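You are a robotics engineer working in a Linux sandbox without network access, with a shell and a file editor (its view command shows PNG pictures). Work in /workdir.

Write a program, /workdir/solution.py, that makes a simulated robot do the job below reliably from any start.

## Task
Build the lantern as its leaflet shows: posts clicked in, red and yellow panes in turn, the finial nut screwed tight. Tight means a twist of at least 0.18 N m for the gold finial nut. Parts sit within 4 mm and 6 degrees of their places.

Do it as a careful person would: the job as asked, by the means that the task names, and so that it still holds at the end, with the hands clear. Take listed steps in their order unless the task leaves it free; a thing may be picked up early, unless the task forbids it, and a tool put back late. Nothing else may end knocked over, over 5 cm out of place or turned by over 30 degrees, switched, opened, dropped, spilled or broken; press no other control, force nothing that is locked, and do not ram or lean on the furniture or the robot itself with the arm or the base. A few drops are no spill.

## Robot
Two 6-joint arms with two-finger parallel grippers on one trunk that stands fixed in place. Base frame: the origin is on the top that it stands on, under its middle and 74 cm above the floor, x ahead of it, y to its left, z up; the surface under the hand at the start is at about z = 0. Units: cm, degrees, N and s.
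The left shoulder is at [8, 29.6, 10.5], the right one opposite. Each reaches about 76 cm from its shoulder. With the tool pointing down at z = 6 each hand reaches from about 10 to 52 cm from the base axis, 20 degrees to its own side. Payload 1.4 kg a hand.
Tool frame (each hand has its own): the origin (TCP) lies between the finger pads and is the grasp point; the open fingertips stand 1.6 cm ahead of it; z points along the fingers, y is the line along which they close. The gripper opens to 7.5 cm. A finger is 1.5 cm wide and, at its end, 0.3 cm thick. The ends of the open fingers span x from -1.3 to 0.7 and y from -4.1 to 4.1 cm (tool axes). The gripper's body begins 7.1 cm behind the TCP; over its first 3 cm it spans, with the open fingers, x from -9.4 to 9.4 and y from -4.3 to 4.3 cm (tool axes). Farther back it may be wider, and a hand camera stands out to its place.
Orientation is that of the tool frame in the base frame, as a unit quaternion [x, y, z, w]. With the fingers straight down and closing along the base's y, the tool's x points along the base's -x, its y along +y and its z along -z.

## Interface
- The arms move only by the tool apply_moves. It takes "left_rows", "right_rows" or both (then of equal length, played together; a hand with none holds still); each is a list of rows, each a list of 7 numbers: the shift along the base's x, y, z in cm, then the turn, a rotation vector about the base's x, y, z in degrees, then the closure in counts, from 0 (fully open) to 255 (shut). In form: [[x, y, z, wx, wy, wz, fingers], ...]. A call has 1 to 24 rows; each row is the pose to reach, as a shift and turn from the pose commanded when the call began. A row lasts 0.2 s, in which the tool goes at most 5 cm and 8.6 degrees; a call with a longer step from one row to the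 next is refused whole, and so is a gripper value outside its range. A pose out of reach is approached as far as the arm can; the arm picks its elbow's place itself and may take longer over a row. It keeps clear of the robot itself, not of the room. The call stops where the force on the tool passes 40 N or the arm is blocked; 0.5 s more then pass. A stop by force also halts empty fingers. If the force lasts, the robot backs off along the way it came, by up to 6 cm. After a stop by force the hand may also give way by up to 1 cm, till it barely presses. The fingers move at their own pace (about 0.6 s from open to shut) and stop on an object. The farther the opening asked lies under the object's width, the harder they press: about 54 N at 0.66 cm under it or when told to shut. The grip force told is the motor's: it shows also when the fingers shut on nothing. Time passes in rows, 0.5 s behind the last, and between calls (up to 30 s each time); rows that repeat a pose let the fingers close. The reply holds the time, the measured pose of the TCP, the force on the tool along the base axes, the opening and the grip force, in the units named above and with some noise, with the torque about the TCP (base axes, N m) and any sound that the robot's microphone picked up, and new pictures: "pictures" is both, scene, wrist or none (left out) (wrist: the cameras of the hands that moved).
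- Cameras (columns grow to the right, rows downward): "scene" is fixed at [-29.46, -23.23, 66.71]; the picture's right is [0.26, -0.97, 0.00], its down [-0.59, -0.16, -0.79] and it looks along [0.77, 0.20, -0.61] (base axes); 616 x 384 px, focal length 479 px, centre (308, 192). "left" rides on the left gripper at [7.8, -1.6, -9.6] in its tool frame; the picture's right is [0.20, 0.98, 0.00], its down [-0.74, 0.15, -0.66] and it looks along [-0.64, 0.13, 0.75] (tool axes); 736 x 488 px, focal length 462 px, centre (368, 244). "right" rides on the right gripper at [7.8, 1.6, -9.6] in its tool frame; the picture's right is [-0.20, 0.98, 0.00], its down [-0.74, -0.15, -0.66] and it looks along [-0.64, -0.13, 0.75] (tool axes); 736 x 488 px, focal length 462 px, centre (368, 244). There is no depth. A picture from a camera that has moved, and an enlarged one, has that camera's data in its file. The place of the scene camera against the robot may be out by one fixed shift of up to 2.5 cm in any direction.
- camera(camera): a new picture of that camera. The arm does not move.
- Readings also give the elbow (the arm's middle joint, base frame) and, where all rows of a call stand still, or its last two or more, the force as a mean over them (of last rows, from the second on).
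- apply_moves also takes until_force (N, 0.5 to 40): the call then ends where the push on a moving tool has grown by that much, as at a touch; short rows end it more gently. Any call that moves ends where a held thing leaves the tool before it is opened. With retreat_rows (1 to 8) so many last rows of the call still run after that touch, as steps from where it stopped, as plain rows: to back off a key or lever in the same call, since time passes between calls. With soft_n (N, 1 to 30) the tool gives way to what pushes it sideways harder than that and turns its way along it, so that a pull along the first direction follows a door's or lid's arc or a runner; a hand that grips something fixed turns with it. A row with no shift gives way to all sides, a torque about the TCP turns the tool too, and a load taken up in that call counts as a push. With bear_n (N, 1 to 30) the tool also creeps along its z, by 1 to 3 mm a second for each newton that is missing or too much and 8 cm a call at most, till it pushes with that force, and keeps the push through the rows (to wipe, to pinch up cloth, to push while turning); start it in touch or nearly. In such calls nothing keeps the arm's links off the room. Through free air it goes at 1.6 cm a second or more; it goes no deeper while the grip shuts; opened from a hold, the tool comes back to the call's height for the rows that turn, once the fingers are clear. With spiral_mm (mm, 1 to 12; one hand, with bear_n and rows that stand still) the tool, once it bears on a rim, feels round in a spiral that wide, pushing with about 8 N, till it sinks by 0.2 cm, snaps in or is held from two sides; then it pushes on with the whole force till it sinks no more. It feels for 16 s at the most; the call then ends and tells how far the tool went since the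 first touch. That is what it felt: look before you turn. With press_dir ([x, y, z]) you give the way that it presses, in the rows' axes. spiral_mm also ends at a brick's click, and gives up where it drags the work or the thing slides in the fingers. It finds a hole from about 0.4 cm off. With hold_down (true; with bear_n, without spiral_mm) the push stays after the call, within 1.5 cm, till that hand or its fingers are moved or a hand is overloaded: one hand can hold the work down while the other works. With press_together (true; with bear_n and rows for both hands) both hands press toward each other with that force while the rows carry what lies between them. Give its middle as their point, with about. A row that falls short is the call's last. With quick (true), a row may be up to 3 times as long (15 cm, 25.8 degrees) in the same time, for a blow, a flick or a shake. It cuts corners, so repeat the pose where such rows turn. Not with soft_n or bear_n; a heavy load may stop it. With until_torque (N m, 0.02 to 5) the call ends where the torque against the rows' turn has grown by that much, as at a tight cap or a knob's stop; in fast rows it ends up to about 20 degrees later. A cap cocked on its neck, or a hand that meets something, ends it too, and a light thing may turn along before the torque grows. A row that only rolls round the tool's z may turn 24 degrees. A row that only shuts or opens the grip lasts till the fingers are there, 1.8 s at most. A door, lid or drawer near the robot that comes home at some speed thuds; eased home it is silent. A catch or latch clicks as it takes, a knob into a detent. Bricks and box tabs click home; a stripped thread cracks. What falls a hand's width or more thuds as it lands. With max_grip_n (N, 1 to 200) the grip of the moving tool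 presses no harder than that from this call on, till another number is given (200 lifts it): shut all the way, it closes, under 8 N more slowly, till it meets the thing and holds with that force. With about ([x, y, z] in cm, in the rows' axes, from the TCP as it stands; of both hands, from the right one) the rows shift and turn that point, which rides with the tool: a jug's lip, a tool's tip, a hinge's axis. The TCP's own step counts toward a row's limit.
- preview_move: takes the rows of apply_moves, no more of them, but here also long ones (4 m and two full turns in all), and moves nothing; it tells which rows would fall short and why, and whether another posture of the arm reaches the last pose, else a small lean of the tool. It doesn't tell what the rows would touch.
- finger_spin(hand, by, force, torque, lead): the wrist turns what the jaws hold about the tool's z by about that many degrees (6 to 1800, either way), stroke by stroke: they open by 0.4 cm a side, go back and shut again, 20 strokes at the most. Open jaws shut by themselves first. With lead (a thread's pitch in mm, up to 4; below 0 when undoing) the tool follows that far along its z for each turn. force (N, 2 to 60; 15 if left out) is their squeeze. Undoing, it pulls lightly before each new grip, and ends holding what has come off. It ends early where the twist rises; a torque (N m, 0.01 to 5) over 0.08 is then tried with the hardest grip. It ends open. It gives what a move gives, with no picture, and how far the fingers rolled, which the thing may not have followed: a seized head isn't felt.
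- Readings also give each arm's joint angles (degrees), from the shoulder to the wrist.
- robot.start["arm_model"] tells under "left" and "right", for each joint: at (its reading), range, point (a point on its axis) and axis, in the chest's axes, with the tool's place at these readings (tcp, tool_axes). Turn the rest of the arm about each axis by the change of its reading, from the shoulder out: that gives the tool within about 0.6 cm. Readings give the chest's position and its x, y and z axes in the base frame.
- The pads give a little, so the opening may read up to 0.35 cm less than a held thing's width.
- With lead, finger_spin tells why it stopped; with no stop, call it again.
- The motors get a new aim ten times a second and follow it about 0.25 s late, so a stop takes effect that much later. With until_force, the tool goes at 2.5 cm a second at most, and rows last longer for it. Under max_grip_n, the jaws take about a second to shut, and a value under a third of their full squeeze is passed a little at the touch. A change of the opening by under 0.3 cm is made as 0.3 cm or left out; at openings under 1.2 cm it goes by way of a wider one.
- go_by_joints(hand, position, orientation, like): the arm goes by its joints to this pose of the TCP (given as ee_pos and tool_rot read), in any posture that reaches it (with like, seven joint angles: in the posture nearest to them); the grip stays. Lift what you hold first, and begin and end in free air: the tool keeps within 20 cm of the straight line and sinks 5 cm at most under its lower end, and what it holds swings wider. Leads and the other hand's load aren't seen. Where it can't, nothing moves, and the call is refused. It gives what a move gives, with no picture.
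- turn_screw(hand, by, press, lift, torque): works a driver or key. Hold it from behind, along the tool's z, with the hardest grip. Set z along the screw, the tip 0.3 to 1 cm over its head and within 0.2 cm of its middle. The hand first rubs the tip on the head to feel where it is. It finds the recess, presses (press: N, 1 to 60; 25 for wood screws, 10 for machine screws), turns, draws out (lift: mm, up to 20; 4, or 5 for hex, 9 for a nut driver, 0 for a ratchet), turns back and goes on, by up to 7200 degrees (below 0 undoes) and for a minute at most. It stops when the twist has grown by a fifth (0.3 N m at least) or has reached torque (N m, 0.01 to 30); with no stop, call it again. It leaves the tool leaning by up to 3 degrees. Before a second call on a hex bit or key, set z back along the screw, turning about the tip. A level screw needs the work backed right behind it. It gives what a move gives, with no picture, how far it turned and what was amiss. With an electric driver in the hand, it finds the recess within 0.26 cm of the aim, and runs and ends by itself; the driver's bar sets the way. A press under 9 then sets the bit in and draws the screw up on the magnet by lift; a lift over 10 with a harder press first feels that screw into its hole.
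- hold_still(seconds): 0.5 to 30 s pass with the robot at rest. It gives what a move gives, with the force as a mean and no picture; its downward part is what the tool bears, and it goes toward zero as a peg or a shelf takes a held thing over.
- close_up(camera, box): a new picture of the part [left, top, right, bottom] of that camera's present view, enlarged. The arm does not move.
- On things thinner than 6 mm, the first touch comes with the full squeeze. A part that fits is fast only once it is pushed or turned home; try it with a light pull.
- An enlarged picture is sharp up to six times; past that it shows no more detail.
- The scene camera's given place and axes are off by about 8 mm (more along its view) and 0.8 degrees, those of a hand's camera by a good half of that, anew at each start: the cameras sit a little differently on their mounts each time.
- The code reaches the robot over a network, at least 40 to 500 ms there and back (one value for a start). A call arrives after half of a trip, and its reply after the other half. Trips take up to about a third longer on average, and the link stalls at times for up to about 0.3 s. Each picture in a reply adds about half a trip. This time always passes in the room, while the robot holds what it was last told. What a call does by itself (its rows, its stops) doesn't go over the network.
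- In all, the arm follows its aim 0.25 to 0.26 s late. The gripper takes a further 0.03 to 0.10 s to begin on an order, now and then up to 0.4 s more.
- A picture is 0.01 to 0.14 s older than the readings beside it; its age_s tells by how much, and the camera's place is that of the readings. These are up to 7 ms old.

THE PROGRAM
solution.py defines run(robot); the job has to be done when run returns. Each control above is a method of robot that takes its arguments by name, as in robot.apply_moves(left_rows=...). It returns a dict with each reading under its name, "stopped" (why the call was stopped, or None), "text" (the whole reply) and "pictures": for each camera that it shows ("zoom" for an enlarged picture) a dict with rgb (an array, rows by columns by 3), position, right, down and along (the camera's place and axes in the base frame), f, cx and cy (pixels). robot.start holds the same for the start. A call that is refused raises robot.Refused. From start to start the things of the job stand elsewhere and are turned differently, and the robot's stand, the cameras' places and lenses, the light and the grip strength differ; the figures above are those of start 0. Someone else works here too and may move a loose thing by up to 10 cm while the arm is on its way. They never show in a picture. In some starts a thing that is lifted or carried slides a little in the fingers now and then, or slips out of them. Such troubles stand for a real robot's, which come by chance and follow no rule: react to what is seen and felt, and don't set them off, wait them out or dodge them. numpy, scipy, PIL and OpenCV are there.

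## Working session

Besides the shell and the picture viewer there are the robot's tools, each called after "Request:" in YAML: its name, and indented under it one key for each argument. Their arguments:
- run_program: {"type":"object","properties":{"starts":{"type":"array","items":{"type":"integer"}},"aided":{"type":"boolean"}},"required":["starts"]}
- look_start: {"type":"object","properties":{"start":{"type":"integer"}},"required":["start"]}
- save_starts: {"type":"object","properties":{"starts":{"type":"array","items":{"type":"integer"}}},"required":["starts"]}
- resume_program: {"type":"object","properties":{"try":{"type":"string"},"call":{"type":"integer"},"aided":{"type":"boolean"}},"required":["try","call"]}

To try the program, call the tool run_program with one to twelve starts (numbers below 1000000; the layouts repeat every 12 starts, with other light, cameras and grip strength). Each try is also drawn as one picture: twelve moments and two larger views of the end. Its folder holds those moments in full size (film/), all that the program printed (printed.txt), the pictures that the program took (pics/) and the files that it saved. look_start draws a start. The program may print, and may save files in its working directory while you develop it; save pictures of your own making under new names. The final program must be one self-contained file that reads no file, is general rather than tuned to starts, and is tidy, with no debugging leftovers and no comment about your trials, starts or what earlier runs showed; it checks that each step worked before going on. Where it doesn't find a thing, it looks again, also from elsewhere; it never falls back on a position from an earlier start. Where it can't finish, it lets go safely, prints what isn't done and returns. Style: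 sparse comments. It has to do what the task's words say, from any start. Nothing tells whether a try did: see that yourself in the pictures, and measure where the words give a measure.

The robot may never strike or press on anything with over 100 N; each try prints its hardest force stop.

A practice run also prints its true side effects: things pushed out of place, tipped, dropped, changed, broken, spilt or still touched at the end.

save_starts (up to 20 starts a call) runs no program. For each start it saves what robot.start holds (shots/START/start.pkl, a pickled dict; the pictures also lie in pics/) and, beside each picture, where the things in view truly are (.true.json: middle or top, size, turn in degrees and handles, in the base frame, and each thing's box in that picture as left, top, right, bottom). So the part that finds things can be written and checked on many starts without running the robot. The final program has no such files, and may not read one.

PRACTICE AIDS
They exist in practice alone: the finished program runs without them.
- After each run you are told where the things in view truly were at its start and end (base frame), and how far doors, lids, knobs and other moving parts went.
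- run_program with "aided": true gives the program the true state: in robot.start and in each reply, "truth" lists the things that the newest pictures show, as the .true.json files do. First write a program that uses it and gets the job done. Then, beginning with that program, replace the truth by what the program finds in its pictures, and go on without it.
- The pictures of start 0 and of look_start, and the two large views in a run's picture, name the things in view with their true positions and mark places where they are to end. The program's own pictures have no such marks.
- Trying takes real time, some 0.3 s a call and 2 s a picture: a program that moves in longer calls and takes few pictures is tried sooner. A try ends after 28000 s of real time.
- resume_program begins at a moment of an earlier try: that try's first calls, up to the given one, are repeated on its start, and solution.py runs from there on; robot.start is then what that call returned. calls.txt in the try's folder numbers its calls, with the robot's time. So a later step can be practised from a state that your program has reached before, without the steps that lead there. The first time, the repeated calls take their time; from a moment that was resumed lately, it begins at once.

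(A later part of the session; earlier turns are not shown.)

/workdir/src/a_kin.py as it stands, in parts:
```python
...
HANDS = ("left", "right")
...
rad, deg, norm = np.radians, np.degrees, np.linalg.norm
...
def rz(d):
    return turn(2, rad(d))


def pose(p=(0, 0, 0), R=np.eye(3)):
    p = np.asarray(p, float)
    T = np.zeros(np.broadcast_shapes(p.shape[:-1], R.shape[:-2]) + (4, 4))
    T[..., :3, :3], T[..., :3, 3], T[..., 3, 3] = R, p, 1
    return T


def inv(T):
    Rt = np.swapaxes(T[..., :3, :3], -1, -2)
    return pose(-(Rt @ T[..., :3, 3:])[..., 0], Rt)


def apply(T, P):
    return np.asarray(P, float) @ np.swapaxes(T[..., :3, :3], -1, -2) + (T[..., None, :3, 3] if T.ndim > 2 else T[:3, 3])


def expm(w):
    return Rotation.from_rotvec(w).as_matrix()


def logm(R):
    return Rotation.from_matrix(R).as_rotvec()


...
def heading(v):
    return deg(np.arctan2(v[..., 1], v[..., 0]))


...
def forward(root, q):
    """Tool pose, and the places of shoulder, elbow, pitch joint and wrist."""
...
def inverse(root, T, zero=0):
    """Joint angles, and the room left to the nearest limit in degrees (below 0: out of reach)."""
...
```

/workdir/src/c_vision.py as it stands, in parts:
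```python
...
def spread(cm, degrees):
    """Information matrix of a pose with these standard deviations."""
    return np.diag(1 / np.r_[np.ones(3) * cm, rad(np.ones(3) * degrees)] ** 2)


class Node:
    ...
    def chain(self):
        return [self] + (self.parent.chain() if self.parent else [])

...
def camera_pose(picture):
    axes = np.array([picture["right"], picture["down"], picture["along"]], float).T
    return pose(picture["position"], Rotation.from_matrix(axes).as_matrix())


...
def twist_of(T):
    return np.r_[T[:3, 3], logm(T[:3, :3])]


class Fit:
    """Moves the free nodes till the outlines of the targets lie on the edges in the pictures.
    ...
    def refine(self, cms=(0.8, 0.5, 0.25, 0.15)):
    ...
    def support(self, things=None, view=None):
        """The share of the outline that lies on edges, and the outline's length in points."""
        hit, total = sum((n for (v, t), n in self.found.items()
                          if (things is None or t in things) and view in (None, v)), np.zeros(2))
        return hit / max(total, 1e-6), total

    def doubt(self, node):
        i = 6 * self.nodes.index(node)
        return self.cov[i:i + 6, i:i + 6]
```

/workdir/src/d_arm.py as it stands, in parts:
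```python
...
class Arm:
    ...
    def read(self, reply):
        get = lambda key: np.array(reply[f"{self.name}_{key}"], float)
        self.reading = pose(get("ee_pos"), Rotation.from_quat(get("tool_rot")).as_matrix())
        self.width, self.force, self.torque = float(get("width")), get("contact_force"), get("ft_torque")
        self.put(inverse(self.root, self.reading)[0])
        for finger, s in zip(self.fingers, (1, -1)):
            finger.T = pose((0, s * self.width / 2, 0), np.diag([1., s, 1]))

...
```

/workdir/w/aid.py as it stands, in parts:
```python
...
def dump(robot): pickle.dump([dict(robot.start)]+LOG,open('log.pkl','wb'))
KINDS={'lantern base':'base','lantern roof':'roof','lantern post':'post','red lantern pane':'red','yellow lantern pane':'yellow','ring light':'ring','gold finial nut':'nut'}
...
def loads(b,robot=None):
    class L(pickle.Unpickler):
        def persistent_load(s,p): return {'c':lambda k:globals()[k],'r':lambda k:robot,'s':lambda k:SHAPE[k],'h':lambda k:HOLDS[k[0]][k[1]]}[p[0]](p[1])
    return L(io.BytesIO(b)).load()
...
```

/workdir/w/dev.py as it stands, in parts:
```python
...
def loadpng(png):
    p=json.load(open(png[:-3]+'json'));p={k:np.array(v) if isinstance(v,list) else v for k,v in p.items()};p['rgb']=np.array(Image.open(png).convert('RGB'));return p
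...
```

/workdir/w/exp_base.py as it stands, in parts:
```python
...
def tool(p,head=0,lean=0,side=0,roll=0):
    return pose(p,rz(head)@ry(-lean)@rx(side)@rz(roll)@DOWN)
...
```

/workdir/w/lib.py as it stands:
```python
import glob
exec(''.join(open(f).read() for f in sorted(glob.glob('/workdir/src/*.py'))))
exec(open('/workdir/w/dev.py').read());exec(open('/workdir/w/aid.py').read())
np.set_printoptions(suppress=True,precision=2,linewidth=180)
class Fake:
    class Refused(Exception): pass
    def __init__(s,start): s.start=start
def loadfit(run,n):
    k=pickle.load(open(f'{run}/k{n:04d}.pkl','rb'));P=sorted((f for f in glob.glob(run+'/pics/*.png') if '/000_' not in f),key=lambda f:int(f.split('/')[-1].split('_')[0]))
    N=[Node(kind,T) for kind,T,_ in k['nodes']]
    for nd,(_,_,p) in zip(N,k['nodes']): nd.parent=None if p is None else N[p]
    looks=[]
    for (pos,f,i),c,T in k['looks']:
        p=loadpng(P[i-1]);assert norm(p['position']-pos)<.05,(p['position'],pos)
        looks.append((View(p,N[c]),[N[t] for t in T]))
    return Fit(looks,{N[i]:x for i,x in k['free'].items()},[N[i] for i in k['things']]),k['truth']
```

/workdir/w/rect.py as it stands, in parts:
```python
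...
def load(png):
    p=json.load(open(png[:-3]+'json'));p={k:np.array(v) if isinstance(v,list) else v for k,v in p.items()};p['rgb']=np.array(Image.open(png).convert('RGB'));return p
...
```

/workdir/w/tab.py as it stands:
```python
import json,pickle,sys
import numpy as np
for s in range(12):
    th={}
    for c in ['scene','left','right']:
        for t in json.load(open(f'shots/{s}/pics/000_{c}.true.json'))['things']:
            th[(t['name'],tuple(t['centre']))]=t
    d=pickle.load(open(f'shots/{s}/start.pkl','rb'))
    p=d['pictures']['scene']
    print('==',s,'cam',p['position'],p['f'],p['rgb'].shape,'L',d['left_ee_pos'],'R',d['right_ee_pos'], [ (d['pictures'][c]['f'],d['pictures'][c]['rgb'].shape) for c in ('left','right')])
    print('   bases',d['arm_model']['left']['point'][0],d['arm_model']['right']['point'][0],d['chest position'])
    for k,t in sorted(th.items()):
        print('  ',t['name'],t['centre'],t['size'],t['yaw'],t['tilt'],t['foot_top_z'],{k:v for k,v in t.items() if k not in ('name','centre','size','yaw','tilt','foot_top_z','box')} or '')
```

```bash
cd /workdir && grep -n "NUT" runs/017_start16/printed.txt; tail -75 runs/017_start16/printed.txt | cut -c1-250; python3 w/tab.py 2>/dev/null | head -60
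```

```text
309:NUT DETOUR [ 44. -12.   0.] 7.8 right lean 41.0 34.0
314:NUT  [ 23.  -11.7  14. ] 9.7 right lean 20.0 20.0
YELLOW  [ 29.2 -11.6   1. ] 5.7 right lean 45.0 45.0
  [650] fix pane rack: 1.00:56 all 0.98:119 palm(1.7,0.3) pane rack(0.2,0.0)
  [653] fix pane rack: 1.00:65 all 0.98:148 palm(0.6,0.0) pane rack(0.2,0.0)
  [657] closed right lag [ 0.4  0.2 -0.6] F [ 0.9 -0.1  0.8] tq [-0.05  0.03 -0.04] w 0.31 []
  watch 484 [(1.0, 3.2, array([ 0.74,  0.  , -0.67]), 0.75)]
  [664] fix base: 1.00:11/0.99:78 all 0.89:290 | 0.80:130/0.95:55 all 0.87:491 palm(1.7,0.6) palm(2.2,0.1) yellow(1.7,0.8) base(0.2,0.1)
  [671] fix base: 1.00:47/0.95:22 all 0.92:339 | 0.71:99/1.00:40 all 0.86:442 palm(2.0,0.2) palm(1.0,0.4) yellow(0.9,0.2) base(0.7,0.1)
  miss [0.25 0.41] ([0.1, -0.3, -0.1], [29.0, -11.2, 7.5], 92.0, 0) ([0.1, -0.3, -0.1], [22.9, -11.5, 7.2], 92.0, 0)
  [675] lower 0.7 at [-0.07  0.03  0.71] right lag [-0.6  2.2 -0.3] F [-0.3 -0.4  1.9] tq [-0.01  0.11  0.  ] w 0.31 []
  [676] lower -0.1 at [-0.   -0.01 -0.05] right lag [-0.7  2.1  0.2] F [-0.6  0.4  2.8] tq [-0.05  0.09 -0.06] w 0.31 []
  [680] fix base: 0.92:34 all 0.93:310 | 0.67:93 all 0.87:449 palm(0.4,0.3) palm(0.3,0.1) base(0.0,0.1)
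  confirm yellow [ 0.96 68.27] 0.17 3.8 ([0.0, -0.3, -0.1], [29.4, -11.4, 5.7], 92.0, 4)
CHECKPOINT 680 t=1146
ROOF  [ 23.  -11.7  10. ] 12.4 right lean 20.0 20.0
  [684] glance roof: 0.95:58 all 0.95:58 palm(1.8,0.3) roof(0.1,0.0)
  [686] fix roof: 0.90:188 all 0.90:188 palm(1.0,0.3) roof(0.0,0.0)
  [689] fix roof: 0.83:227 all 0.83:227 palm(0.7,0.0) roof(0.4,0.1)
  [693] closed right lag [0.7 1.5 1.1] F [-5.1 -1.8  1.8] tq [-0.03 -0.19 -0.06] w 3.47 []
  watch 232 [(1.0, 3.6, array([-0.11, -0.91, -0.39]), 0.73)]
  [698] fix base: 0.00:0/0.87:216 all 0.87:216 | 0.79:75/0.70:126 all 0.80:488 palm(2.5,0.6) palm(1.5,0.4) roof(0.3,7.4) base(0.2,0.4)
  [702] fix base: 0.00:0/0.86:214 all 0.86:214 | 0.80:68/0.77:127 all 0.80:460 palm(0.8,0.2) palm(0.1,0.0) roof(0.0,0.1) base(0.4,0.1)
  miss [0.18 0.17] ([0.0, 0.0, 0.3], [22.9, -11.7, 16.3], -89.0, 0) ([0.1, -0.3, -0.1], [22.9, -11.5, 7.2], 92.0, 0)
  [704] lower 3.5 at [0.07 0.06 3.65] right lag [-1.   1.9 -0.9] F [0.7 2.5 2.6] tq [-0.05  0.06 -0.01] w 3.47 []
  [705] lower -0.1 at [ 0.03 -0.02  3.53] right lag [0. 0. 0.] F [-3.1 -2.6  5.6] tq [0.04 0.01 0.02] w 3.47 ['stopped in row 5 (right hand): the force on the tool passed its limit at 54 N (the readings are from after the stop); the commanded pose is
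  [709] fix base: 0.00:0 all 0.91:157 | 0.73:54 all 0.82:341 palm(1.8,0.3) palm(0.5,0.1) base(0.3,0.2)
  confirm roof [  0.88 329.7 ] 0.03 0.1 ([0.1, -0.1, 0.1], [22.9, -11.6, 11.7], -87.0, 0)
CHECKPOINT 709 t=1188
NUT DETOUR [ 44. -12.   0.] 7.8 right lean 41.0 34.0
  [714] fix nut: 0.73:94 all 0.73:94 palm(7.8,0.1) nut(0.4,0.0)
  [717] fix nut: 0.71:104 all 0.71:104 palm(1.5,0.1) nut(0.4,0.6)
  [720] closed right lag [-2.2 -0.8 -0.6] F [-2.4 -1.2  1.4] tq [ 0.02  0.03 -0.03] w 2.69 []
  [724] lower -0.1 at [-0.02 -0.03 -0.3 ] right lag [-3.7 -2.1 -0.4] F [-3.2 -1.   1.6] tq [-0.09  0.01 -0.01] w 2.69 []
NUT  [ 23.  -11.7  14. ] 9.7 right lean 20.0 20.0
  [731] fix nut: 0.93:88 all 0.93:88 palm(4.9,0.3) nut(0.5,1.3)
  [734] fix nut: 0.95:94 all 0.95:94 palm(1.3,0.1) nut(0.7,1.3)
  [738] closed right lag [-1.9 -2.4 -1.1] F [ 1.1 -0.3  1. ] tq [ 0.02 -0.01  0.01] w 2.69 []
  watch 192 [(1.0, 3.5, array([-0.08, -0.99, -0.12]), 0.7)]
  [743] fix base: 0.00:0/0.85:51 all 0.82:206 | 1.00:3/0.95:20 all 0.71:84 palm(1.2,0.3) palm(2.8,0.6) nut(0.9,0.3) base(0.3,0.4)
  [747] fix base: 0.00:0/0.79:51 all 0.82:207 | 1.00:3/0.92:19 all 0.69:84 palm(1.0,0.1) palm(0.9,0.1) nut(0.2,0.0) base(0.3,0.3)
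  miss [0.06 0.35] ([0.1, -0.2, 0.1], [22.9, -11.5, 16.4], -96.0, 1) ([0.1, -0.3, -0.1], [22.9, -11.5, 7.2], 92.0, 0)
CHECKPOINT 748 t=1259
  [749] lower 0.5 at [0.07 0.02 0.61] right lag [-2.6 -2.  -0.5] F [0.2 3.  0.9] tq [-0.02  0.01 -0.02] w 2.69 []
  [750] lower 0.4 at [0.   0.04 0.3 ] right lag [-2.6 -1.6 -1.4] F [2.  2.2 0.1] tq [ 0.03  0.11 -0.07] w 2.69 []
  [751] lower 0.3 at [0.02 0.01 0.3 ] right lag [-2.4 -1.5 -1.4] F [1.8 2.9 0.3] tq [-0.19  0.1  -0.09] w 2.69 []
  [752] lower 0.2 at [-0.02  0.03  0.28] right lag [-2.6 -1.3 -0.6] F [1.9 3.1 3.2] tq [-0.25  0.07 -0.05] w 2.69 []
  [753] lower 0.1 at [ 0.   -0.    0.25] right lag [-2.6 -1.3  1. ] F [-0.1  2.6  8.5] tq [-0.36 -0.01 -0.09] w 2.69 []
  [754] lower 0.0 at [ 0.   -0.02  0.19] right lag [-2.5 -1.5  2.9] F [-1.   2.2 13.2] tq [-0.28 -0.03 -0.01] w 2.69 []
  PEEK down [('base', [22.9, -11.5, 7.2], 92.0, 0), ('roof', [22.9, -11.7, 11.7], -87.0, 0), (' nut', [22.9, -11.5, 16.1], -97.0, 0)]
range -80.0 85.0 z 14.155302171405527
  [756] turn 0 z 14.13 a 1 right lag [-0.3  0.2  1.8] F [-0.6 -3.   8. ] tq [-0.01  0.04  0.06] w 2.69 []
  PEEK 0 [('base', [22.9, -11.5, 7.2], 92.0, 0), ('roof', [22.9, -11.7, 11.7], -87.0, 0), (' nut', [22.9, -11.5, 16.1], -154.0, 0)]
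  [762] turn 1 z 14.10 a 1 right lag [-0.8  0.4  1.5] F [-0.2 -1.9  3.3] tq [ 0.07 -0.08  0.07] w 2.54 []
  [767] turn 2 z 14.12 a 1 right lag [ 0.4 -0.3  1.7] F [-1.  -2.6  4.6] tq [-0.21  0.02  0.09] w 2.65 []
  [772] turn 3 z 14.05 a 1 right lag [-0.7 -0.1  1. ] F [0.8 2.3 8.3] tq [-0.37  0.07  0.03] w 2.65 []
  PEEK 3 [('base', [22.9, -11.5, 7.2], 92.0, 0), ('roof', [22.9, -11.7, 11.7], -87.0, 0), (' nut', [22.9, -11.5, 15.9], -141.0, 0)]
  [778] turn 4 z 14.12 a 1 right lag [ 0.3 -0.5  1.7] F [-1.9 -2.3  6.4] tq [-0.01 -0.2   0.13] w 2.54 []
  [783] turn 5 z 14.11 a 1 right lag [-0.6  0.3  1.6] F [-0.3 -1.4  4. ] tq [-0.3   0.24  0.07] w 2.65 []
  [788] turn 6 z 14.06 a 1 right lag [-1.   0.2  1.1] F [-0.9 -2.1  3.6] tq [-0.18  0.05  0.09] w 2.65 []
  PEEK 6 [('base', [22.9, -11.6, 7.2], 92.0, 0), ('roof', [22.9, -11.7, 11.7], -87.0, 0), (' nut', [22.9, -11.6, 15.8], -140.0, 0)]
  [794] turn 7 z 14.04 a 0 right lag [-0.8  0.2  0.9] F [ 0.6 -2.3  3.8] tq [-0.07  0.24  0.13] w 2.54 []
  [799] turn 8 z 14.12 a 1 right lag [-0.1 -0.1  1.7] F [2.2 2.5 9.2] tq [-0.33  0.16  0.09] w 2.65 []
  [804] turn 9 z 14.05 a 0 right lag [-0.4  0.3  1. ] F [ 0.  -2.9  3.1] tq [0.1  0.02 0.09] w 2.65 []
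  PEEK 9 [('base', [22.9, -11.6, 7.2], 92.0, 0), ('roof', [23.0, -11.7, 11.7], -87.0, 0), (' nut', [22.9, -11.6, 15.7], -141.0, 0)]
  [810] turn 10 z 14.09 a 0 right lag [-0.3  0.2  1.4] F [-0.3 -3.9  2.3] tq [ 0.22 -0.13  0.08] w 2.5 []
  [815] turn 11 z 14.08 a 0 right lag [ 0.2 -0.2  1.3] F [-1.2 -1.8  5.1] tq [-0.02 -0.03  0.07] w 2.65 []
  [820] turn 12 z 14.09 a 1 right lag [-0.2 -0.3  1.4] F [-1.8 -1.6  4.3] tq [-0.22  0.01  0.07] w 2.65 []
  PEEK 12 [('base', [22.9, -11.6, 7.2], 92.0, 0), ('roof', [23.0, -11.7, 11.7], -87.0, 0), (' nut', [22.9, -11.6, 15.6], -142.0, 0)]
  [826] turn 13 z 14.01 a 1 right lag [-0.3  0.1  0.6] F [1.7 1.2 6.7] tq [-0.2   0.15  0.07] w 2.5 []
  [831] turn 14 z 14.01 a 1 right lag [-0.9  0.2  0.6] F [-0.6 -1.2  3.8] tq [-0.25  0.1   0.1 ] w 2.65 []
  [836] turn 15 z 14.07 a 0 right lag [-0.2 -0.1  1.2] F [1.2 2.2 6.6] tq [-0.23  0.1   0.09] w 2.65 []
  PEEK 15 [('base', [22.9, -11.6, 7.2], 92.0, 0), ('roof', [23.0, -11.7, 11.7], -87.0, 0), (' nut', [22.9, -11.6, 15.4], -141.0, 0)]
  [842] turn 16 z 14.09 a 1 right lag [ 0.7 -0.3  1.4] F [-0.6 -2.   3.8] tq [-0.29  0.07  0.07] w 2.5 []
  [847] turn 17 z 14.12 a 2 right lag [0. 0. 0.] F [0.8 0.7 1.9] tq [ 0.05 -0.06 -0.01] w 2.65 ['stopped in row 18 (right hand): the torque grew by the amount asked; the commanded pose is now the measured one']
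  PEEK 17 [('base', [22.9, -11.6, 7.2], 92.0, 0), ('roof', [23.0, -11.7, 11.6], -87.0, 0), (' nut', [22.9, -11.6, 15.3], -23.0, 0)]
cpu 69 calls 850 pics 215
== 0 cam [-29.46 -23.23  66.71] 479.4 (384, 616, 3) L [38.86, 21.89, 13.37] R [39.84, -29.76, 13.1] [(461.9, (488, 736, 3)), (461.9, (488, 736, 3))]
   bases [6.0, 30.0, -4.09] [6.0, -30.0, -4.09] [-0.0, 0.01, 10.5]
   gold finial nut [33.0, 5.2, 1.3] [2.8, 2.8, 3.7] -111.0 101 [-0.4, 3.0] 
   lantern base [36.1, -14.3, 7.2] [18.7, 16.3, 14.3] 63.0 0 [0.0, 14.3] 
   lantern post [10.2, 1.5, 5.3] [1.4, 1.4, 9.0] 1.0 0 [0.8, 9.8] 
   lantern post [10.3, -5.5, 5.3] [1.4, 1.4, 9.0] 1.0 0 [0.8, 9.8] 
   lantern post [10.4, -12.5, 5.3] [1.4, 1.4, 9.0] 1.0 0 [0.8, 9.8] 
   lantern post [17.2, 1.6, 5.3] [1.4, 1.4, 9.0] 1.0 0 [0.8, 9.8] 
   lantern post [17.3, -5.4, 5.3] [1.4, 1.4, 9.0] 1.0 0 [0.8, 9.8] 
   lantern post [17.4, -12.4, 5.3] [1.4, 1.4, 9.0] 1.0 0 [0.8, 9.8] 
   lantern roof [35.4, 17.9, 1.9] [18.8, 16.3, 3.7] 0.0 0 [0.0, 3.7] 
   red lantern pane [53.6, 11.7, 5.1] [5.1, 0.4, 9.1] 3.0 0 [0.5, 9.6] 
   red lantern pane [54.3, -3.2, 5.1] [5.1, 0.4, 9.1] 3.0 0 [0.5, 9.6] 
   red lantern pane [62.5, 4.7, 5.1] [5.1, 0.4, 9.1] 3.0 0 [0.5, 9.6] 
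   ring light [19.6, 14.4, 2.2] [4.1, 4.1, 4.4] -33.0 0 [0.0, 4.4] 
   yellow lantern pane [53.9, 4.2, 5.1] [5.1, 0.4, 9.1] 3.0 0 [0.5, 9.6] 
   yellow lantern pane [62.2, 12.2, 5.1] [5.1, 0.4, 9.1] 3.0 0 [0.5, 9.6] 
   yellow lantern pane [62.9, -2.8, 5.1] [5.1, 0.4, 9.1] 3.0 0 [0.5, 9.6] 
== 1 cam [-25.41  39.89  67.61] 527.5 (384, 616, 3) L [40.0, 29.74, 11.7] R [39.76, -29.78, 13.12] [(461.9, (488, 736, 3)), (461.9, (488, 736, 3))]
   bases [6.0, 30.0, -4.09] [6.0, -30.0, -4.09] [0.01, -0.01, 10.49]
   gold finial nut [14.4, 3.2, 1.3] [2.8, 2.8, 3.7] 147.0 101 [-0.4, 3.0] 
   lantern base [19.8, -12.8, 7.2] [18.7, 16.3, 14.3] 66.0 0 [0.0, 14.3] 
   lantern post [18.2, 20.0, 5.3] [1.4, 1.4, 9.0] -82.0 0 [0.8, 9.8] 
   lantern post [19.2, 13.1, 5.3] [1.4, 1.4, 9.0] -82.0 0 [0.8, 9.8] 
   lantern post [25.1, 21.0, 5.3] [1.4, 1.4, 9.0] -82.0 0 [0.8, 9.8] 
   lantern post [26.1, 14.0, 5.3] [1.4, 1.4, 9.0] -82.0 0 [0.8, 9.8] 
   lantern post [32.1, 21.9, 5.3] [1.4, 1.4, 9.0] -82.0 0 [0.8, 9.8] 
   lantern post [33.0, 15.0, 5.3] [1.4, 1.4, 9.0] -82.0 0 [0.8, 9.8] 
   lantern roof [47.3, -14.6, 1.9] [18.8, 16.3, 3.7] -97.0 0 [0.0, 3.7] 
   red lantern pane [28.9, -31.3, 5.1] [5.1, 0.4, 9.1] -103.0 0 [0.5, 9.6] 
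   red lantern pane [34.2, -41.4, 5.1] [5.1, 0.4, 9.1] -103.0 0 [0.5, 9.6] 
   red lantern pane [43.5, -34.7, 5.1] [5.1, 0.4, 9.1] -103.0 0 [0.5, 9.6] 
   ring light [44.8, 6.5, 2.2] [4.1, 4.1, 4.4] -24.0 0 [0.0, 4.4] 
   yellow lantern pane [26.9, -39.6, 5.1] [5.1, 0.4, 9.1] -103.0 0 [0.5, 9.6] 
   yellow lantern pane [36.2, -33.0, 5.1] [5.1, 0.4, 9.1] -103.0 0 [0.5, 9.6] 
   yellow lantern pane [41.5, -43.1, 5.1] [5.1, 0.4, 9.1] -103.0 0 [0.5, 9.6] 
== 2 cam [-39.51  83.16 129.82] 527.5 (384, 616, 3) L [39.9, 29.74, 13.21] R [39.89, -29.7, 13.08] [(461.9, (488, 736, 3)), (461.9, (488, 736, 3))]
   bases [6.0, 30.0, -4.09] [6.0, -30.0, -4.09] [-0.0, -0.01, 10.49]
   gold finial nut [4.4, 12.1, 1.3] [2.8, 2.8, 3.7] -74.0 101 [-0.4, 3.0] 
   lantern base [20.2, -7.9, 7.2] [18.7, 16.3, 14.3] -54.0 0 [0.0, 14.3] 
   lantern post [29.5, 26.8, 5.3] [1.4, 1.4, 9.0] -100.0 0 [0.8, 9.8] 
   lantern post [36.4, 25.6, 5.3] [1.4, 1.4, 9.0] -100.0 0 [0.8, 9.8] 
   lantern post [42.1, 17.5, 5.3] [1.4, 1.4, 9.0] -100.0 0 [0.8, 9.8] 
   lantern post [43.3, 24.4, 5.3] [1.4, 1.4, 9.0] -100.0 0 [0.8, 9.8] 
   lantern roof [42.7, -7.0, 1.9] [18.8, 16.3, 3.7] -86.0 0 [0.0, 3.7] 
   pane holder [32.8, -32.1, 1.0] [16.0, 19.0, 2.0] -97.0 0 [0.0, 2.0] 
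   red lantern pane [25.9, -26.9, 5.1] [5.1, 0.4, 9.1] -97.0 0 [0.5, 9.6] 
   red lantern pane [32.3, -36.4, 5.1] [5.1, 0.4, 9.1] -97.0 0 [0.5, 9.6] 
   red lantern pane [40.8, -28.7, 5.1] [5.1, 0.4, 9.1] -97.0 0 [0.5, 9.6] 
   ring light [19.0, 13.1, 2.2] [4.1, 4.1, 4.4] 45.0 0 [0.0, 4.4] 
   short gold divider [36.0, 34.9, 1.8] [12.8, 0.3, 2.6] 0.0 0 [0.5, 3.1] 
   yellow lantern pane [24.8, -35.5, 5.1] [5.1, 0.4, 9.1] -97.0 0 [0.5, 9.6] 
   yellow lantern pane [33.3, -27.8, 5.1] [5.1, 0.4, 9.1] -97.0 0 [0.5, 9.6] 
   yellow lantern pane [39.7, -37.3, 5.1] [5.1, 0.4, 9.1] -97.0 0 [0.5, 9.6] 
== 3 cam [-25.56  99.74 126.65] 527.5 (384, 616, 3) L [39.84, 29.73, 13.5] R [39.73, -29.76, 13.16] [(461.9, (488, 736, 3)), (461.9, (488, 736, 3))]
   bases [6.0, 30.0, -4.09] [6.0, -30.0, -4.09] [-0.01, -0.01, 10.48]
   gold finial nut [49.2, 13.9, 1.3] [2.8, 2.8, 3.7] 10.0 101 [-0.4, 3.0] 
   lantern base [27.0, -8.0, 7.2] [18.7, 16.3, 14.3] -124.0 0 [0.0, 14.3] 
   lantern post [23.5, 23.6, 5.3] [1.4, 1.4, 9.0] -85.0 0 [0.8, 9.8] 
   lantern post [30.5, 24.2, 5.3] [1.4, 1.4, 9.0] -85.0 0 [0.8, 9.8] 
```

```bash
cd /workdir && for r in runs/01[4-9]* runs/02*; do echo $r $(ls $r/k0*.pkl 2>/dev/null | wc -l) $(ls $r/v*.pkl 2>/dev/null) $(ls $r/pics/*.png | wc -l) $(grep -h "^calib" $r/printed.txt); done; ls runs/022_start21/pics | head -12; cat runs/022_start21/pics/001*json; du -sh runs; df -h /workdir | tail -1
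```

```text
runs/014_start4 8 24 calib 8 0.72 [ 0.18 -0.38]
runs/014_start9 0 12 calib 8 0.71 [1.19 0.59]
runs/015_start12 0 runs/015_start12/v0037.pkl 15 calib 0.68 [ 0.16 -0.13]
runs/015_start13 0 runs/015_start13/v0060.pkl 25 calib 0.77 [-0.29 0.82]
runs/016_start16 10 runs/016_start16/v0083.pkl 81 calib 0.6 [-1.04 -0.8 ]
runs/017_start16 100 runs/017_start16/v0049.pkl 218 calib 0.76 [-0.28 -0.07]
runs/018_start16 0 1
runs/019_start16 3 6
runs/020_start16 0 1
runs/021_start16 1 2
runs/022_start21 44 runs/022_start21/v0048.pkl 200 calib 0.76 [0.59 0.72]
000_left.json
000_left.png
000_right.json
000_right.png
000_scene.json
000_scene.png
010_left.json
010_left.png
014_left.json
014_left.png
018_left.json
018_left.png
967M	runs
/dev/vda        252G  2.5G   79G   4% /cat: 'runs/022_start21/pics/001*json': No such file or directory
```

```bash
cd /workdir && cat > w/t28.py <<'E'
exec(open('w/lib.py').read())
import sys
run=sys.argv[1]
sv,shots=loads(open(glob.glob(run+'/v*.pkl')[0],'rb').read())
arms={a.name:a for a in sv.room.arms}
P=sorted((f for f in glob.glob(run+'/pics/*.png') if '/000_' not in f),key=lambda f:int(f.split('/')[-1].split('_')[0]))
out=[]
for f in sorted(glob.glob(run+'/k0*.pkl')):
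    n=int(f[-8:-4]);k=pickle.load(open(f,'rb'));fit,truth=loadfit(run,n)
    for (view,targets),(key,_,_) in zip(fit.looks,k['looks']):
        anchor=[t for t in targets if t.parent is None][0]
        if anchor.kind in('nut','ring'): continue
        p=loadpng(P[key[2]-1]);cam=camera_pose(p)
        arm=min(arms.values(),key=lambda a:norm(a.camera.T-view.camera.T))
        q=inverse(arm.root,cam@inv(arm.mount))[0]
        hand=view.camera.parent
        held=[t for t in targets if hand in t.chain()]
        free={hand:(hand.T.copy(),spread(2,4))};free.update({t:fit.free[t] for t in targets if t.parent is not None})
        old={t:t.T for t in free}
        F=Fit([(view,targets)],free,fit.things)
        try: F.refine((1.2,.8,.5,.25,.15))
        except Exception as e: continue
        s,l=F.support([anchor])
        if s>.7 and l>40:
            tr=None
            L=[t for t in truth or [] if KINDS.get(t['name'])==anchor.kind]
            if L: tr=(*L[0]['centre'][:2],L[0]['yaw'])
            out.append(dict(n=n,arm=arm.name,q=q,kind=anchor.kind,est=anchor.T.copy(),rel=inv(anchor.T)@hand.T,cov=F.doubt(hand),truth=tr,held=[t.kind for t in held],s=s,l=l))
            print(n,arm.name,anchor.kind,round(s,2),round(l),np.sqrt(np.diag(F.doubt(hand)))*[10,10,10,57,57,57],tr)
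        for t,T in old.items(): t.T=T
pickle.dump(out,open(run+'/obs.pkl','wb'))
E
(python3 w/t28.py runs/017_start16 > w/o1.txt 2>&1 &) ; python3 w/t28.py runs/022_start21 > w/o2.txt 2>&1; sleep 45; wc -l w/o1.txt w/o2.txt; head -30 w/o1.txt; head -12 w/o2.txt
```

```text
  128 w/o1.txt
   36 w/o2.txt
  164 total
65 left base 0.98 260 [0.34 0.46 0.5  0.11 0.13 0.13] (23.4, -10.6, 94.0)
69 left base 0.99 255 [0.35 0.46 0.5  0.12 0.13 0.13] (23.4, -10.6, 94.0)
75 right base 0.91 278 [0.24 0.11 0.25 0.1  0.11 0.09] (23.4, -10.6, 94.0)
75 left base 0.98 217 [0.31 0.33 0.37 0.09 0.11 0.11] (23.4, -10.6, 94.0)
80 left post rack 1.0 58 [0.91 0.78 0.38 0.28 0.29 0.13] None
82 left post rack 1.0 61 [0.71 0.61 0.34 0.29 0.25 0.16] None
92 left base 0.96 267 [0.29 0.18 0.26 0.09 0.15 0.1 ] (23.4, -10.6, 94.0)
92 right base 0.94 163 [0.67 0.24 0.51 0.1  0.16 0.13] (23.4, -10.6, 94.0)
97 left base 0.97 278 [0.2  0.13 0.21 0.07 0.12 0.1 ] (23.4, -10.6, 94.0)
97 right base 0.95 157 [0.69 0.24 0.52 0.1  0.16 0.14] (23.4, -10.6, 94.0)
111 left base 0.97 253 [0.39 0.19 0.27 0.08 0.15 0.09] (23.4, -10.6, 94.0)
111 right base 0.97 157 [0.75 0.25 0.59 0.12 0.17 0.16] (23.4, -10.6, 94.0)
115 left post rack 0.96 73 [0.83 0.78 0.49 0.29 0.22 0.11] None
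118 left post rack 0.96 88 [0.35 0.42 0.46 0.24 0.18 0.12] None
124 left base 0.96 190 [0.8  0.23 0.42 0.07 0.17 0.13] (23.4, -10.6, 94.0)
151 left base 0.99 190 [0.6  0.21 0.34 0.06 0.13 0.14] (23.4, -10.6, 94.0)
155 left base 0.98 366 [0.2  0.18 0.22 0.07 0.11 0.08] (23.4, -10.6, 94.0)
155 right base 0.99 221 [0.38 0.38 0.44 0.1  0.14 0.11] (23.4, -10.6, 94.0)
160 left base 0.98 381 [0.16 0.16 0.21 0.07 0.11 0.08] (23.4, -10.6, 94.0)
160 right base 0.98 215 [0.38 0.37 0.42 0.1  0.14 0.11] (23.4, -10.6, 94.0)
172 left base 0.96 360 [0.23 0.2  0.26 0.06 0.11 0.1 ] (23.4, -10.6, 94.0)
172 right base 0.98 214 [0.38 0.38 0.42 0.1  0.13 0.12] (23.4, -10.6, 94.0)
176 left post rack 0.99 86 [0.96 0.87 0.46 0.31 0.3  0.13] None
178 left post rack 1.0 90 [0.69 0.62 0.53 0.3  0.26 0.14] None
183 left base 0.99 141 [0.43 0.34 0.59 0.07 0.08 0.11] (23.4, -10.6, 94.0)
187 left base 0.97 294 [0.17 0.12 0.22 0.06 0.08 0.09] (23.4, -10.6, 94.0)
187 right base 0.96 195 [0.47 0.32 0.32 0.09 0.14 0.1 ] (23.4, -10.6, 94.0)
192 left base 0.98 274 [0.16 0.12 0.19 0.06 0.08 0.09] (23.4, -10.6, 94.0)
192 right base 0.96 186 [0.47 0.32 0.32 0.09 0.14 0.1 ] (23.4, -10.6, 94.0)
203 left base 0.97 301 [0.22 0.21 0.23 0.08 0.09 0.09] (23.4, -10.6, 94.0)
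100 left base 0.98 192 [0.88 0.17 0.48 0.06 0.28 0.11] (20.9, -9.4, -140.0)
104 left base 1.0 218 [0.78 0.15 0.47 0.06 0.25 0.11] (20.7, -8.9, -140.0)
107 left base 1.0 197 [0.86 0.16 0.47 0.06 0.29 0.11] (20.7, -8.9, -140.0)
111 left base 1.0 200 [0.87 0.15 0.5  0.06 0.28 0.12] (20.7, -8.9, -140.0)
134 left base 1.0 195 [0.7  0.13 0.47 0.06 0.23 0.11] (20.3, -8.5, -139.0)
138 left base 1.0 220 [0.76 0.15 0.48 0.07 0.25 0.11] (20.2, -8.2, -136.0)
142 left base 1.0 209 [0.85 0.15 0.51 0.06 0.27 0.12] (20.2, -8.2, -136.0)
164 left base 1.0 199 [0.85 0.16 0.49 0.07 0.28 0.12] (20.2, -8.2, -136.0)
184 left base 1.0 202 [0.84 0.17 0.49 0.07 0.28 0.11] (20.3, -7.7, -135.0)
187 left base 1.0 202 [0.85 0.15 0.5  0.07 0.28 0.12] (20.3, -7.7, -135.0)
208 left base 1.0 208 [0.82 0.21 0.5  0.07 0.26 0.12] (21.2, -7.1, -142.0)
234 left base 0.99 162 [0.36 0.11 0.49 0.05 0.09 0.11] (21.2, -7.1, -142.0)
```

```bash
cd /workdir && cat > w/t29.py <<'E'
exec(open('w/lib.py').read())
import sys
run=sys.argv[1]
sv,shots=loads(open(glob.glob(run+'/v*.pkl')[0],'rb').read())
arms={a.name:a for a in sv.room.arms}
obs=pickle.load(open(run+'/obs.pkl','rb'))
def grav(root,q):
    def com(q):
        T,J=forward(root,q)
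        return 1.5*(J[0]+J[1])[2]/2+1.0*(J[1]+J[2])[2]/2+.9*(J[2]+J[3])[2]/2+.9*apply(T,(-3,0,-10))[2]
    return np.array([(com(q+1e-4*e)-com(q))/1e-4 for e in np.eye(6)])*0.0981
for o in obs:
    o['g']=grav(arms[o['arm']].root,o['q']);o['key']=(o['kind'],o['truth'])
keys=sorted({o['key'] for o in obs},key=str);print(keys)
x0=np.array([[*next(o for o in obs if o['key']==k)['est'][:2,3],heading(next(o for o in obs if o['key']==k)['est'][:3,0])] for k in keys])
def model(y,o,c):
    a=arms[o['arm']];return forward(a.root+y[12:15],o['q']+y[:6]-c*o['g'])[0]@pose(y[6:9],expm(y[9:12]))
def solve(use_g,use_root,sig=(.07,.12)):
    W=[np.linalg.inv(np.linalg.cholesky(o['cov']+np.diag(np.repeat([sig[0],rad(sig[1])],3)**2))) for o in obs]
    def res(x,raw=False):
        A=x[:3*len(keys)].reshape(-1,3);Y=x[3*len(keys):-6].reshape(2,15);c=x[-6:]
        out=[]
        for o,w in zip(obs,W):
            a=A[keys.index(o['key'])];d=twist_of(inv(model(Y[HANDS.index(o['arm'])],o,c))@pose((a[0],a[1],0),rz(a[2]))@o['rel'])
            out.append(d if raw else w@d)
        if raw: return np.array(out)
        return np.concatenate(out+[(Y/np.repeat([rad(2),.2,rad(.5),.2 if use_root else 1e-4],(6,3,3,3))).ravel(),c/(.05 if use_g else 1e-7)])
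    r=least_squares(res,np.r_[x0.ravel(),np.zeros(36)],x_scale='jac',loss='soft_l1',f_scale=2)
    A=r.x[:3*len(keys)].reshape(-1,3);Y=r.x[3*len(keys):-6].reshape(2,15)
    print('g',use_g,'root',use_root,'cost',round(r.cost,1),'rms',np.sqrt((res(r.x,1)**2).mean(0))*[10,10,10,57,57,57],'c deg/Nm',deg(r.x[-6:]))
    for k,a in zip(keys,A): print('   ',k,a)
    for y in Y: print('   ',deg(y[:6]),y[6:9],deg(y[9:12]),y[12:])
for a in arms.values(): print(a.name,deg(a.zero),a.tool[:3,3],deg(logm(a.tool[:3,:3])))
print(np.std([o['g'] for o in obs],0),np.mean([o['g'] for o in obs],0))
solve(0,0);solve(1,0);solve(1,1)
E
python3 w/t29.py runs/017_start16
```

```text
[('base', (22.9, -11.5, 91.0)), ('base', (22.9, -11.5, 92.0)), ('base', (22.9, -11.6, 91.0)), ('base', (23.4, -10.6, 94.0)), ('base', (23.4, -10.7, 94.0)), ('pane rack', None), ('post rack', None), ('roof', (47.8, -15.4, -100.0))]
left [-0.16  0.52 -0.27  0.15 -0.37  1.41] [ 0.05 -0.03 -0.06] [-0.28  0.17  0.13]
right [-0.52  0.12 -0.32  0.99 -0.76 -1.25] [0.04 0.03 0.02] [ 0.36 -0.09 -0.12]
[0.   3.   0.24 0.25 0.15 0.02] [ 0.   -6.19 -5.96 -0.37 -0.01  0.  ]
g 0 root 0 cost 758.0 rms [1.38 1.2  1.54 0.34 0.56 0.21] c deg/Nm [-0.  0.  0.  0.  0.  0.]
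    ('base', (22.9, -11.5, 91.0)) [ 22.84 -12.01  30.44]
    ('base', (22.9, -11.5, 92.0)) [ 22.9  -11.96  30.74]
    ('base', (22.9, -11.6, 91.0)) [ 22.83 -12.01  30.52]
    ('base', (23.4, -10.6, 94.0)) [ 23.37 -10.98  33.4 ]
    ('base', (23.4, -10.7, 94.0)) [ 23.47 -11.15  33.06]
    ('pane rack', None) [ 36.87 -38.11  89.99]
    ('post rack', None) [33.64 16.61 87.74]
    ('roof', (47.8, -15.4, -100.0)) [ 47.7  -16.25  19.33]
    [-0.16  1.13 -1.12  0.29 -0.68  1.59] [ 0.13 -0.18 -0.11] [-0.55  0.09  0.17] [-0.  0. -0.]
    [-0.94 -0.1   0.34  0.62 -0.51 -1.34] [ 0.09 -0.   -0.16] [ 0.48 -0.21 -0.08] [ 0. -0. -0.]
g 1 root 0 cost 689.7 rms [1.36 1.11 1.58 0.33 0.52 0.21] c deg/Nm [-0.    0.03  0.14  0.47  0.72 -0.99]
    ('base', (22.9, -11.5, 91.0)) [ 22.82 -11.98  30.5 ]
    ('base', (22.9, -11.5, 92.0)) [ 22.84 -11.95  30.79]
    ('base', (22.9, -11.6, 91.0)) [ 22.8  -11.99  30.64]
    ('base', (23.4, -10.6, 94.0)) [ 23.31 -10.98  33.43]
    ('base', (23.4, -10.7, 94.0)) [ 23.39 -11.1   33.03]
    ('pane rack', None) [ 36.89 -38.08  90.03]
    ('post rack', None) [33.59 16.55 87.77]
    ('roof', (47.8, -15.4, -100.0)) [ 47.58 -16.21  19.41]
    [-0.16  0.75 -2.11  0.41 -0.75  1.55] [ 0.14 -0.19  0.04] [-0.59  0.04  0.18] [-0.  0. -0.]
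    [-0.86 -0.32 -0.73  0.87 -0.5  -1.31] [ 0.09  0.   -0.04] [ 0.46 -0.3  -0.08] [ 0. -0. -0.]
g 1 root 1 cost 685.3 rms [1.37 1.06 1.57 0.33 0.52 0.21] c deg/Nm [-0.    0.02  0.2   0.38  0.66 -1.03]
    ('base', (22.9, -11.5, 91.0)) [ 22.84 -11.99  30.51]
    ('base', (22.9, -11.5, 92.0)) [ 22.85 -11.95  30.81]
    ('base', (22.9, -11.6, 91.0)) [ 22.82 -12.01  30.66]
    ('base', (23.4, -10.6, 94.0)) [ 23.33 -10.98  33.44]
    ('base', (23.4, -10.7, 94.0)) [ 23.4  -11.11  33.05]
    ('pane rack', None) [ 36.97 -38.15  90.05]
    ('post rack', None) [33.65 16.57 87.78]
    ('roof', (47.8, -15.4, -100.0)) [ 47.64 -16.2   19.42]
    [-0.18  0.95 -2.87  0.69 -0.75  1.53] [ 0.11 -0.2   0.05] [-0.61  0.07  0.18] [-0.01  0.07 -0.12]
    [-0.81 -0.19 -1.32  1.04 -0.49 -1.27] [0.09 0.02 0.01] [ 0.49 -0.29 -0.09] [ 0.01 -0.07 -0.04]
```

```bash
cd /workdir && cat >> w/t29.py <<'E'
if len(sys.argv)>2:
    for o in obs:
        if o['kind']=='base' and o['l']>100:
            a=arms[o['arm']];t=o['truth'];B=pose((t[0],t[1],0),rz({94:33.5,91:30.6,92:30.9}[int(t[2])]))
            qq=inverse(a.root,B@o['rel']@inv(a.tool))[0]
            print(o['n'],o['arm'][0],np.round(deg(o['q'])).astype(int),deg(qq-o['q']).round(1),o['g'][1:].round(2),o['held'])
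E
python3 w/t29.py runs/017_start16 1 | tail -n +38 | sort -k2,2 -s | awk 'NR%2==0' | cut -c1-150
```

```text
69 l [-39  16  80  70 -30 -11] [-0.1  0.1 -0.6  0.5 -0.1  1.5] [-8.45 -5.86 -0.22 -0.31 -0.07] []
92 l [-57  34  60  71  -2   7] [-0.3 -0.1  0.5 -0.3 -0.4  1.4] [-10.98  -5.9   -0.3   -0.01  -0.  ] ['post']
111 l [-57  31  60  73  -2   7] [-0.3  0.1  0.4 -0.3 -0.3  1.5] [-10.58  -5.85  -0.29  -0.01  -0.  ] []
151 l [-63  18  66  74   1  20] [-0.1 -0.9  1.8 -1.  -0.6  1.7] [-8.66 -5.84 -0.48  0.05  0.02] ['post']
160 l [-64  23  79  69  -4  21] [-0.1  0.2  0.1  0.2 -0.2  1.4] [-9.46 -5.83 -0.14  0.01 -0.  ] ['post']
183 l [-73  21  62  71  -2   6] [-0.4 -0.9  2.3 -1.2 -0.2  1.3] [-9.16 -5.89 -0.57 -0.    0.  ] ['post']
192 l [-74  28  72  70   0   1] [ 0.   0.4  0.3  0.1 -0.4  1.5] [-10.09  -5.81  -0.14   0.     0.  ] ['post']
220 l [-76  35  58  67   7 -21] [-0.3 -0.5  2.1 -1.2 -0.   1.3] [-11.27  -6.01  -0.42   0.02  -0.  ] ['post']
237 l [-77  32  59  70   7 -21] [-0.   0.6  0.   0.3 -0.7  1.6] [-10.84  -5.96  -0.41   0.02  -0.  ] []
259 l [-71   0  98  54  18 -23] [-0.4 -0.2  0.7 -0.3 -0.3  1.5] [-6.24 -6.3  -0.64  0.12  0.01] []
338 l [-75  -6  94  68  20 -24] [-1.2 -0.1  0.6  0.2  0.3  0.1] [-5.07 -6.   -0.53  0.14  0.02] []
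359 l [-75  -6  94  68  20 -24] [-0.8 -0.4  0.8  0.1 -0.1  0.9] [-5.08 -6.   -0.53  0.14  0.02] []
484 l [-22  -4 106  49 -33  72] [ 0.8  0.2 -0.9  1.2 -1.   2.5] [-5.69 -6.41 -0.72 -0.19  0.04] []
501 l [-22  -4 107  49 -33  72] [ 0.9  0.1 -1.2  1.6 -0.8  2.6] [-5.69 -6.41 -0.72 -0.19  0.04] []
524 l [-32   5  87  76 -37  81] [ 0.6  0.2 -0.8  1.  -0.4  2.2] [-6.66 -5.87 -0.3  -0.25  0.01] []
549 l [-60   8  71  72 -12   5] [-0.4 -0.7  1.6 -1.  -0.1  1.4] [-7.16 -5.81 -0.63 -0.1  -0.02] []
75 r [ 67 -38 141  39 -27  35] [ 0.4  0.3  0.1  0.9 -1.4 -0.6] [-0.87 -6.55 -0.86 -0.16  0.01] []
97 r [ 85 -22 117  68 -40  72] [ 0.6  0.7  0.2  1.1 -1.5 -0.1] [-2.62 -6.02 -0.39 -0.27  0.01] []
155 r [ 13 -27 113  78  18 -10] [-0.3 -0.3 -0.   0.7 -0.7 -0.5] [-1.6  -5.74 -0.3   0.16  0.03] []
172 r [ 13 -27 113  78  18 -10] [-0.2 -0.3  0.   0.7 -0.7 -0.5] [-1.59 -5.74 -0.3   0.16  0.03] []
192 r [  5 -25 116  79  36 -75] [-0.3 -0.2 -0.1  0.7 -0.6 -0.6] [-1.91 -5.8  -0.25  0.24 -0.  ] []
254 r [ 22 -28 128  57  29 -46] [ 0.2  0.1 -0.2  0.5 -1.2 -0.2] [-1.9  -6.21 -0.53  0.19  0.  ] ['post']
306 r [ 21 -30 129  57  28 -45] [-0.1  0.7 -0.5  0.8 -0.9 -1.1] [-1.67 -6.22 -0.54  0.18  0.  ] ['post']
342 r [ 18 -32 136  48  34 -46] [ 0.4  0.2 -0.2  0.6 -1.4 -0.2] [-1.4  -6.33 -0.64  0.22  0.  ] ['post']
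376 r [-11   1  98  82  33 -67] [-0.2 -0.5  0.2  0.3 -0.2 -0.4] [-5.73 -5.6   0.07  0.22  0.03] []
387 r [-11   1  98  82  33 -67] [-0.2 -0.4  0.   0.4 -0.3 -0.3] [-5.73 -5.6   0.07  0.22  0.03] []
398 r [-11   1  98  82  33 -67] [-0.4 -0.2 -0.1  0.6 -0.3 -0.7] [-5.74 -5.6   0.07  0.22  0.03] []
408 r [-11   1  98  82  33 -67] [-0.4 -0.3 -0.   0.6 -0.3 -0.6] [-5.74 -5.6   0.08  0.22  0.03] []
448 r [ 83 -16 104  79 -26  53] [ 0.2  0.8 -0.2  1.  -1.4  0.1] [-3.22 -5.76 -0.27 -0.16 -0.01] []
465 r [ 83 -16 104  79 -26  53] [-0.1  0.8 -0.3  0.9 -1.  -0.8] [-3.22 -5.75 -0.27 -0.16 -0.01] []
484 r [49 14 89 73 -9 78] [-0.   0.7 -0.9  1.3 -1.2 -0.1] [-7.96 -5.75 -0.06  0.03  0.  ] ['red']
501 r [49  8 91 78 -8 78] [-0.   0.7 -0.9  1.2 -1.1 -0.3] [-7.05 -5.73 -0.06  0.03  0.  ] []
524 r [ 55 -24 125  60  15 -33] [ 0.   1.1 -0.7  0.9 -1.3 -0.9] [-2.29 -6.1  -0.42  0.08  0.  ] ['red']
549 r [ 26 -13 116  61   3  -4] [ 0.1 -0.1 -0.1  0.6 -1.2 -0.3] [-3.95 -5.99 -0.3   0.02  0.  ] ['red']
563 r [ 33 -13 117  60   0   4] [-0.1 -0.   0.   0.4 -0.7 -0.8] [-3.97 -5.99 -0.3   0.01  0.  ] ['red']
572 r [ 33 -16 120  57   0   4] [ 0.2 -0.1  0.1  0.5 -0.8 -0.6] [-3.59 -6.07 -0.38  0.01  0.  ] ['red']
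587 r [ 33 -19 116  64   0   4] [ 0.  -0.3  0.3  0.4 -0.9 -0.7] [-3.12 -6.04 -0.38  0.01  0.  ] []
609 r [ 61  -4 110  61  -6  30] [ 0.   0.4 -0.1  0.6 -1.2 -0.8] [-5.29 -5.95 -0.26  0.    0.  ] ['yellow']
639 r [ 57 -22 124  74 -29  85] [-0.1  0.9 -0.5  0.9 -0.7 -0.4] [-2.35 -5.79 -0.1  -0.18  0.  ] ['yellow']
```

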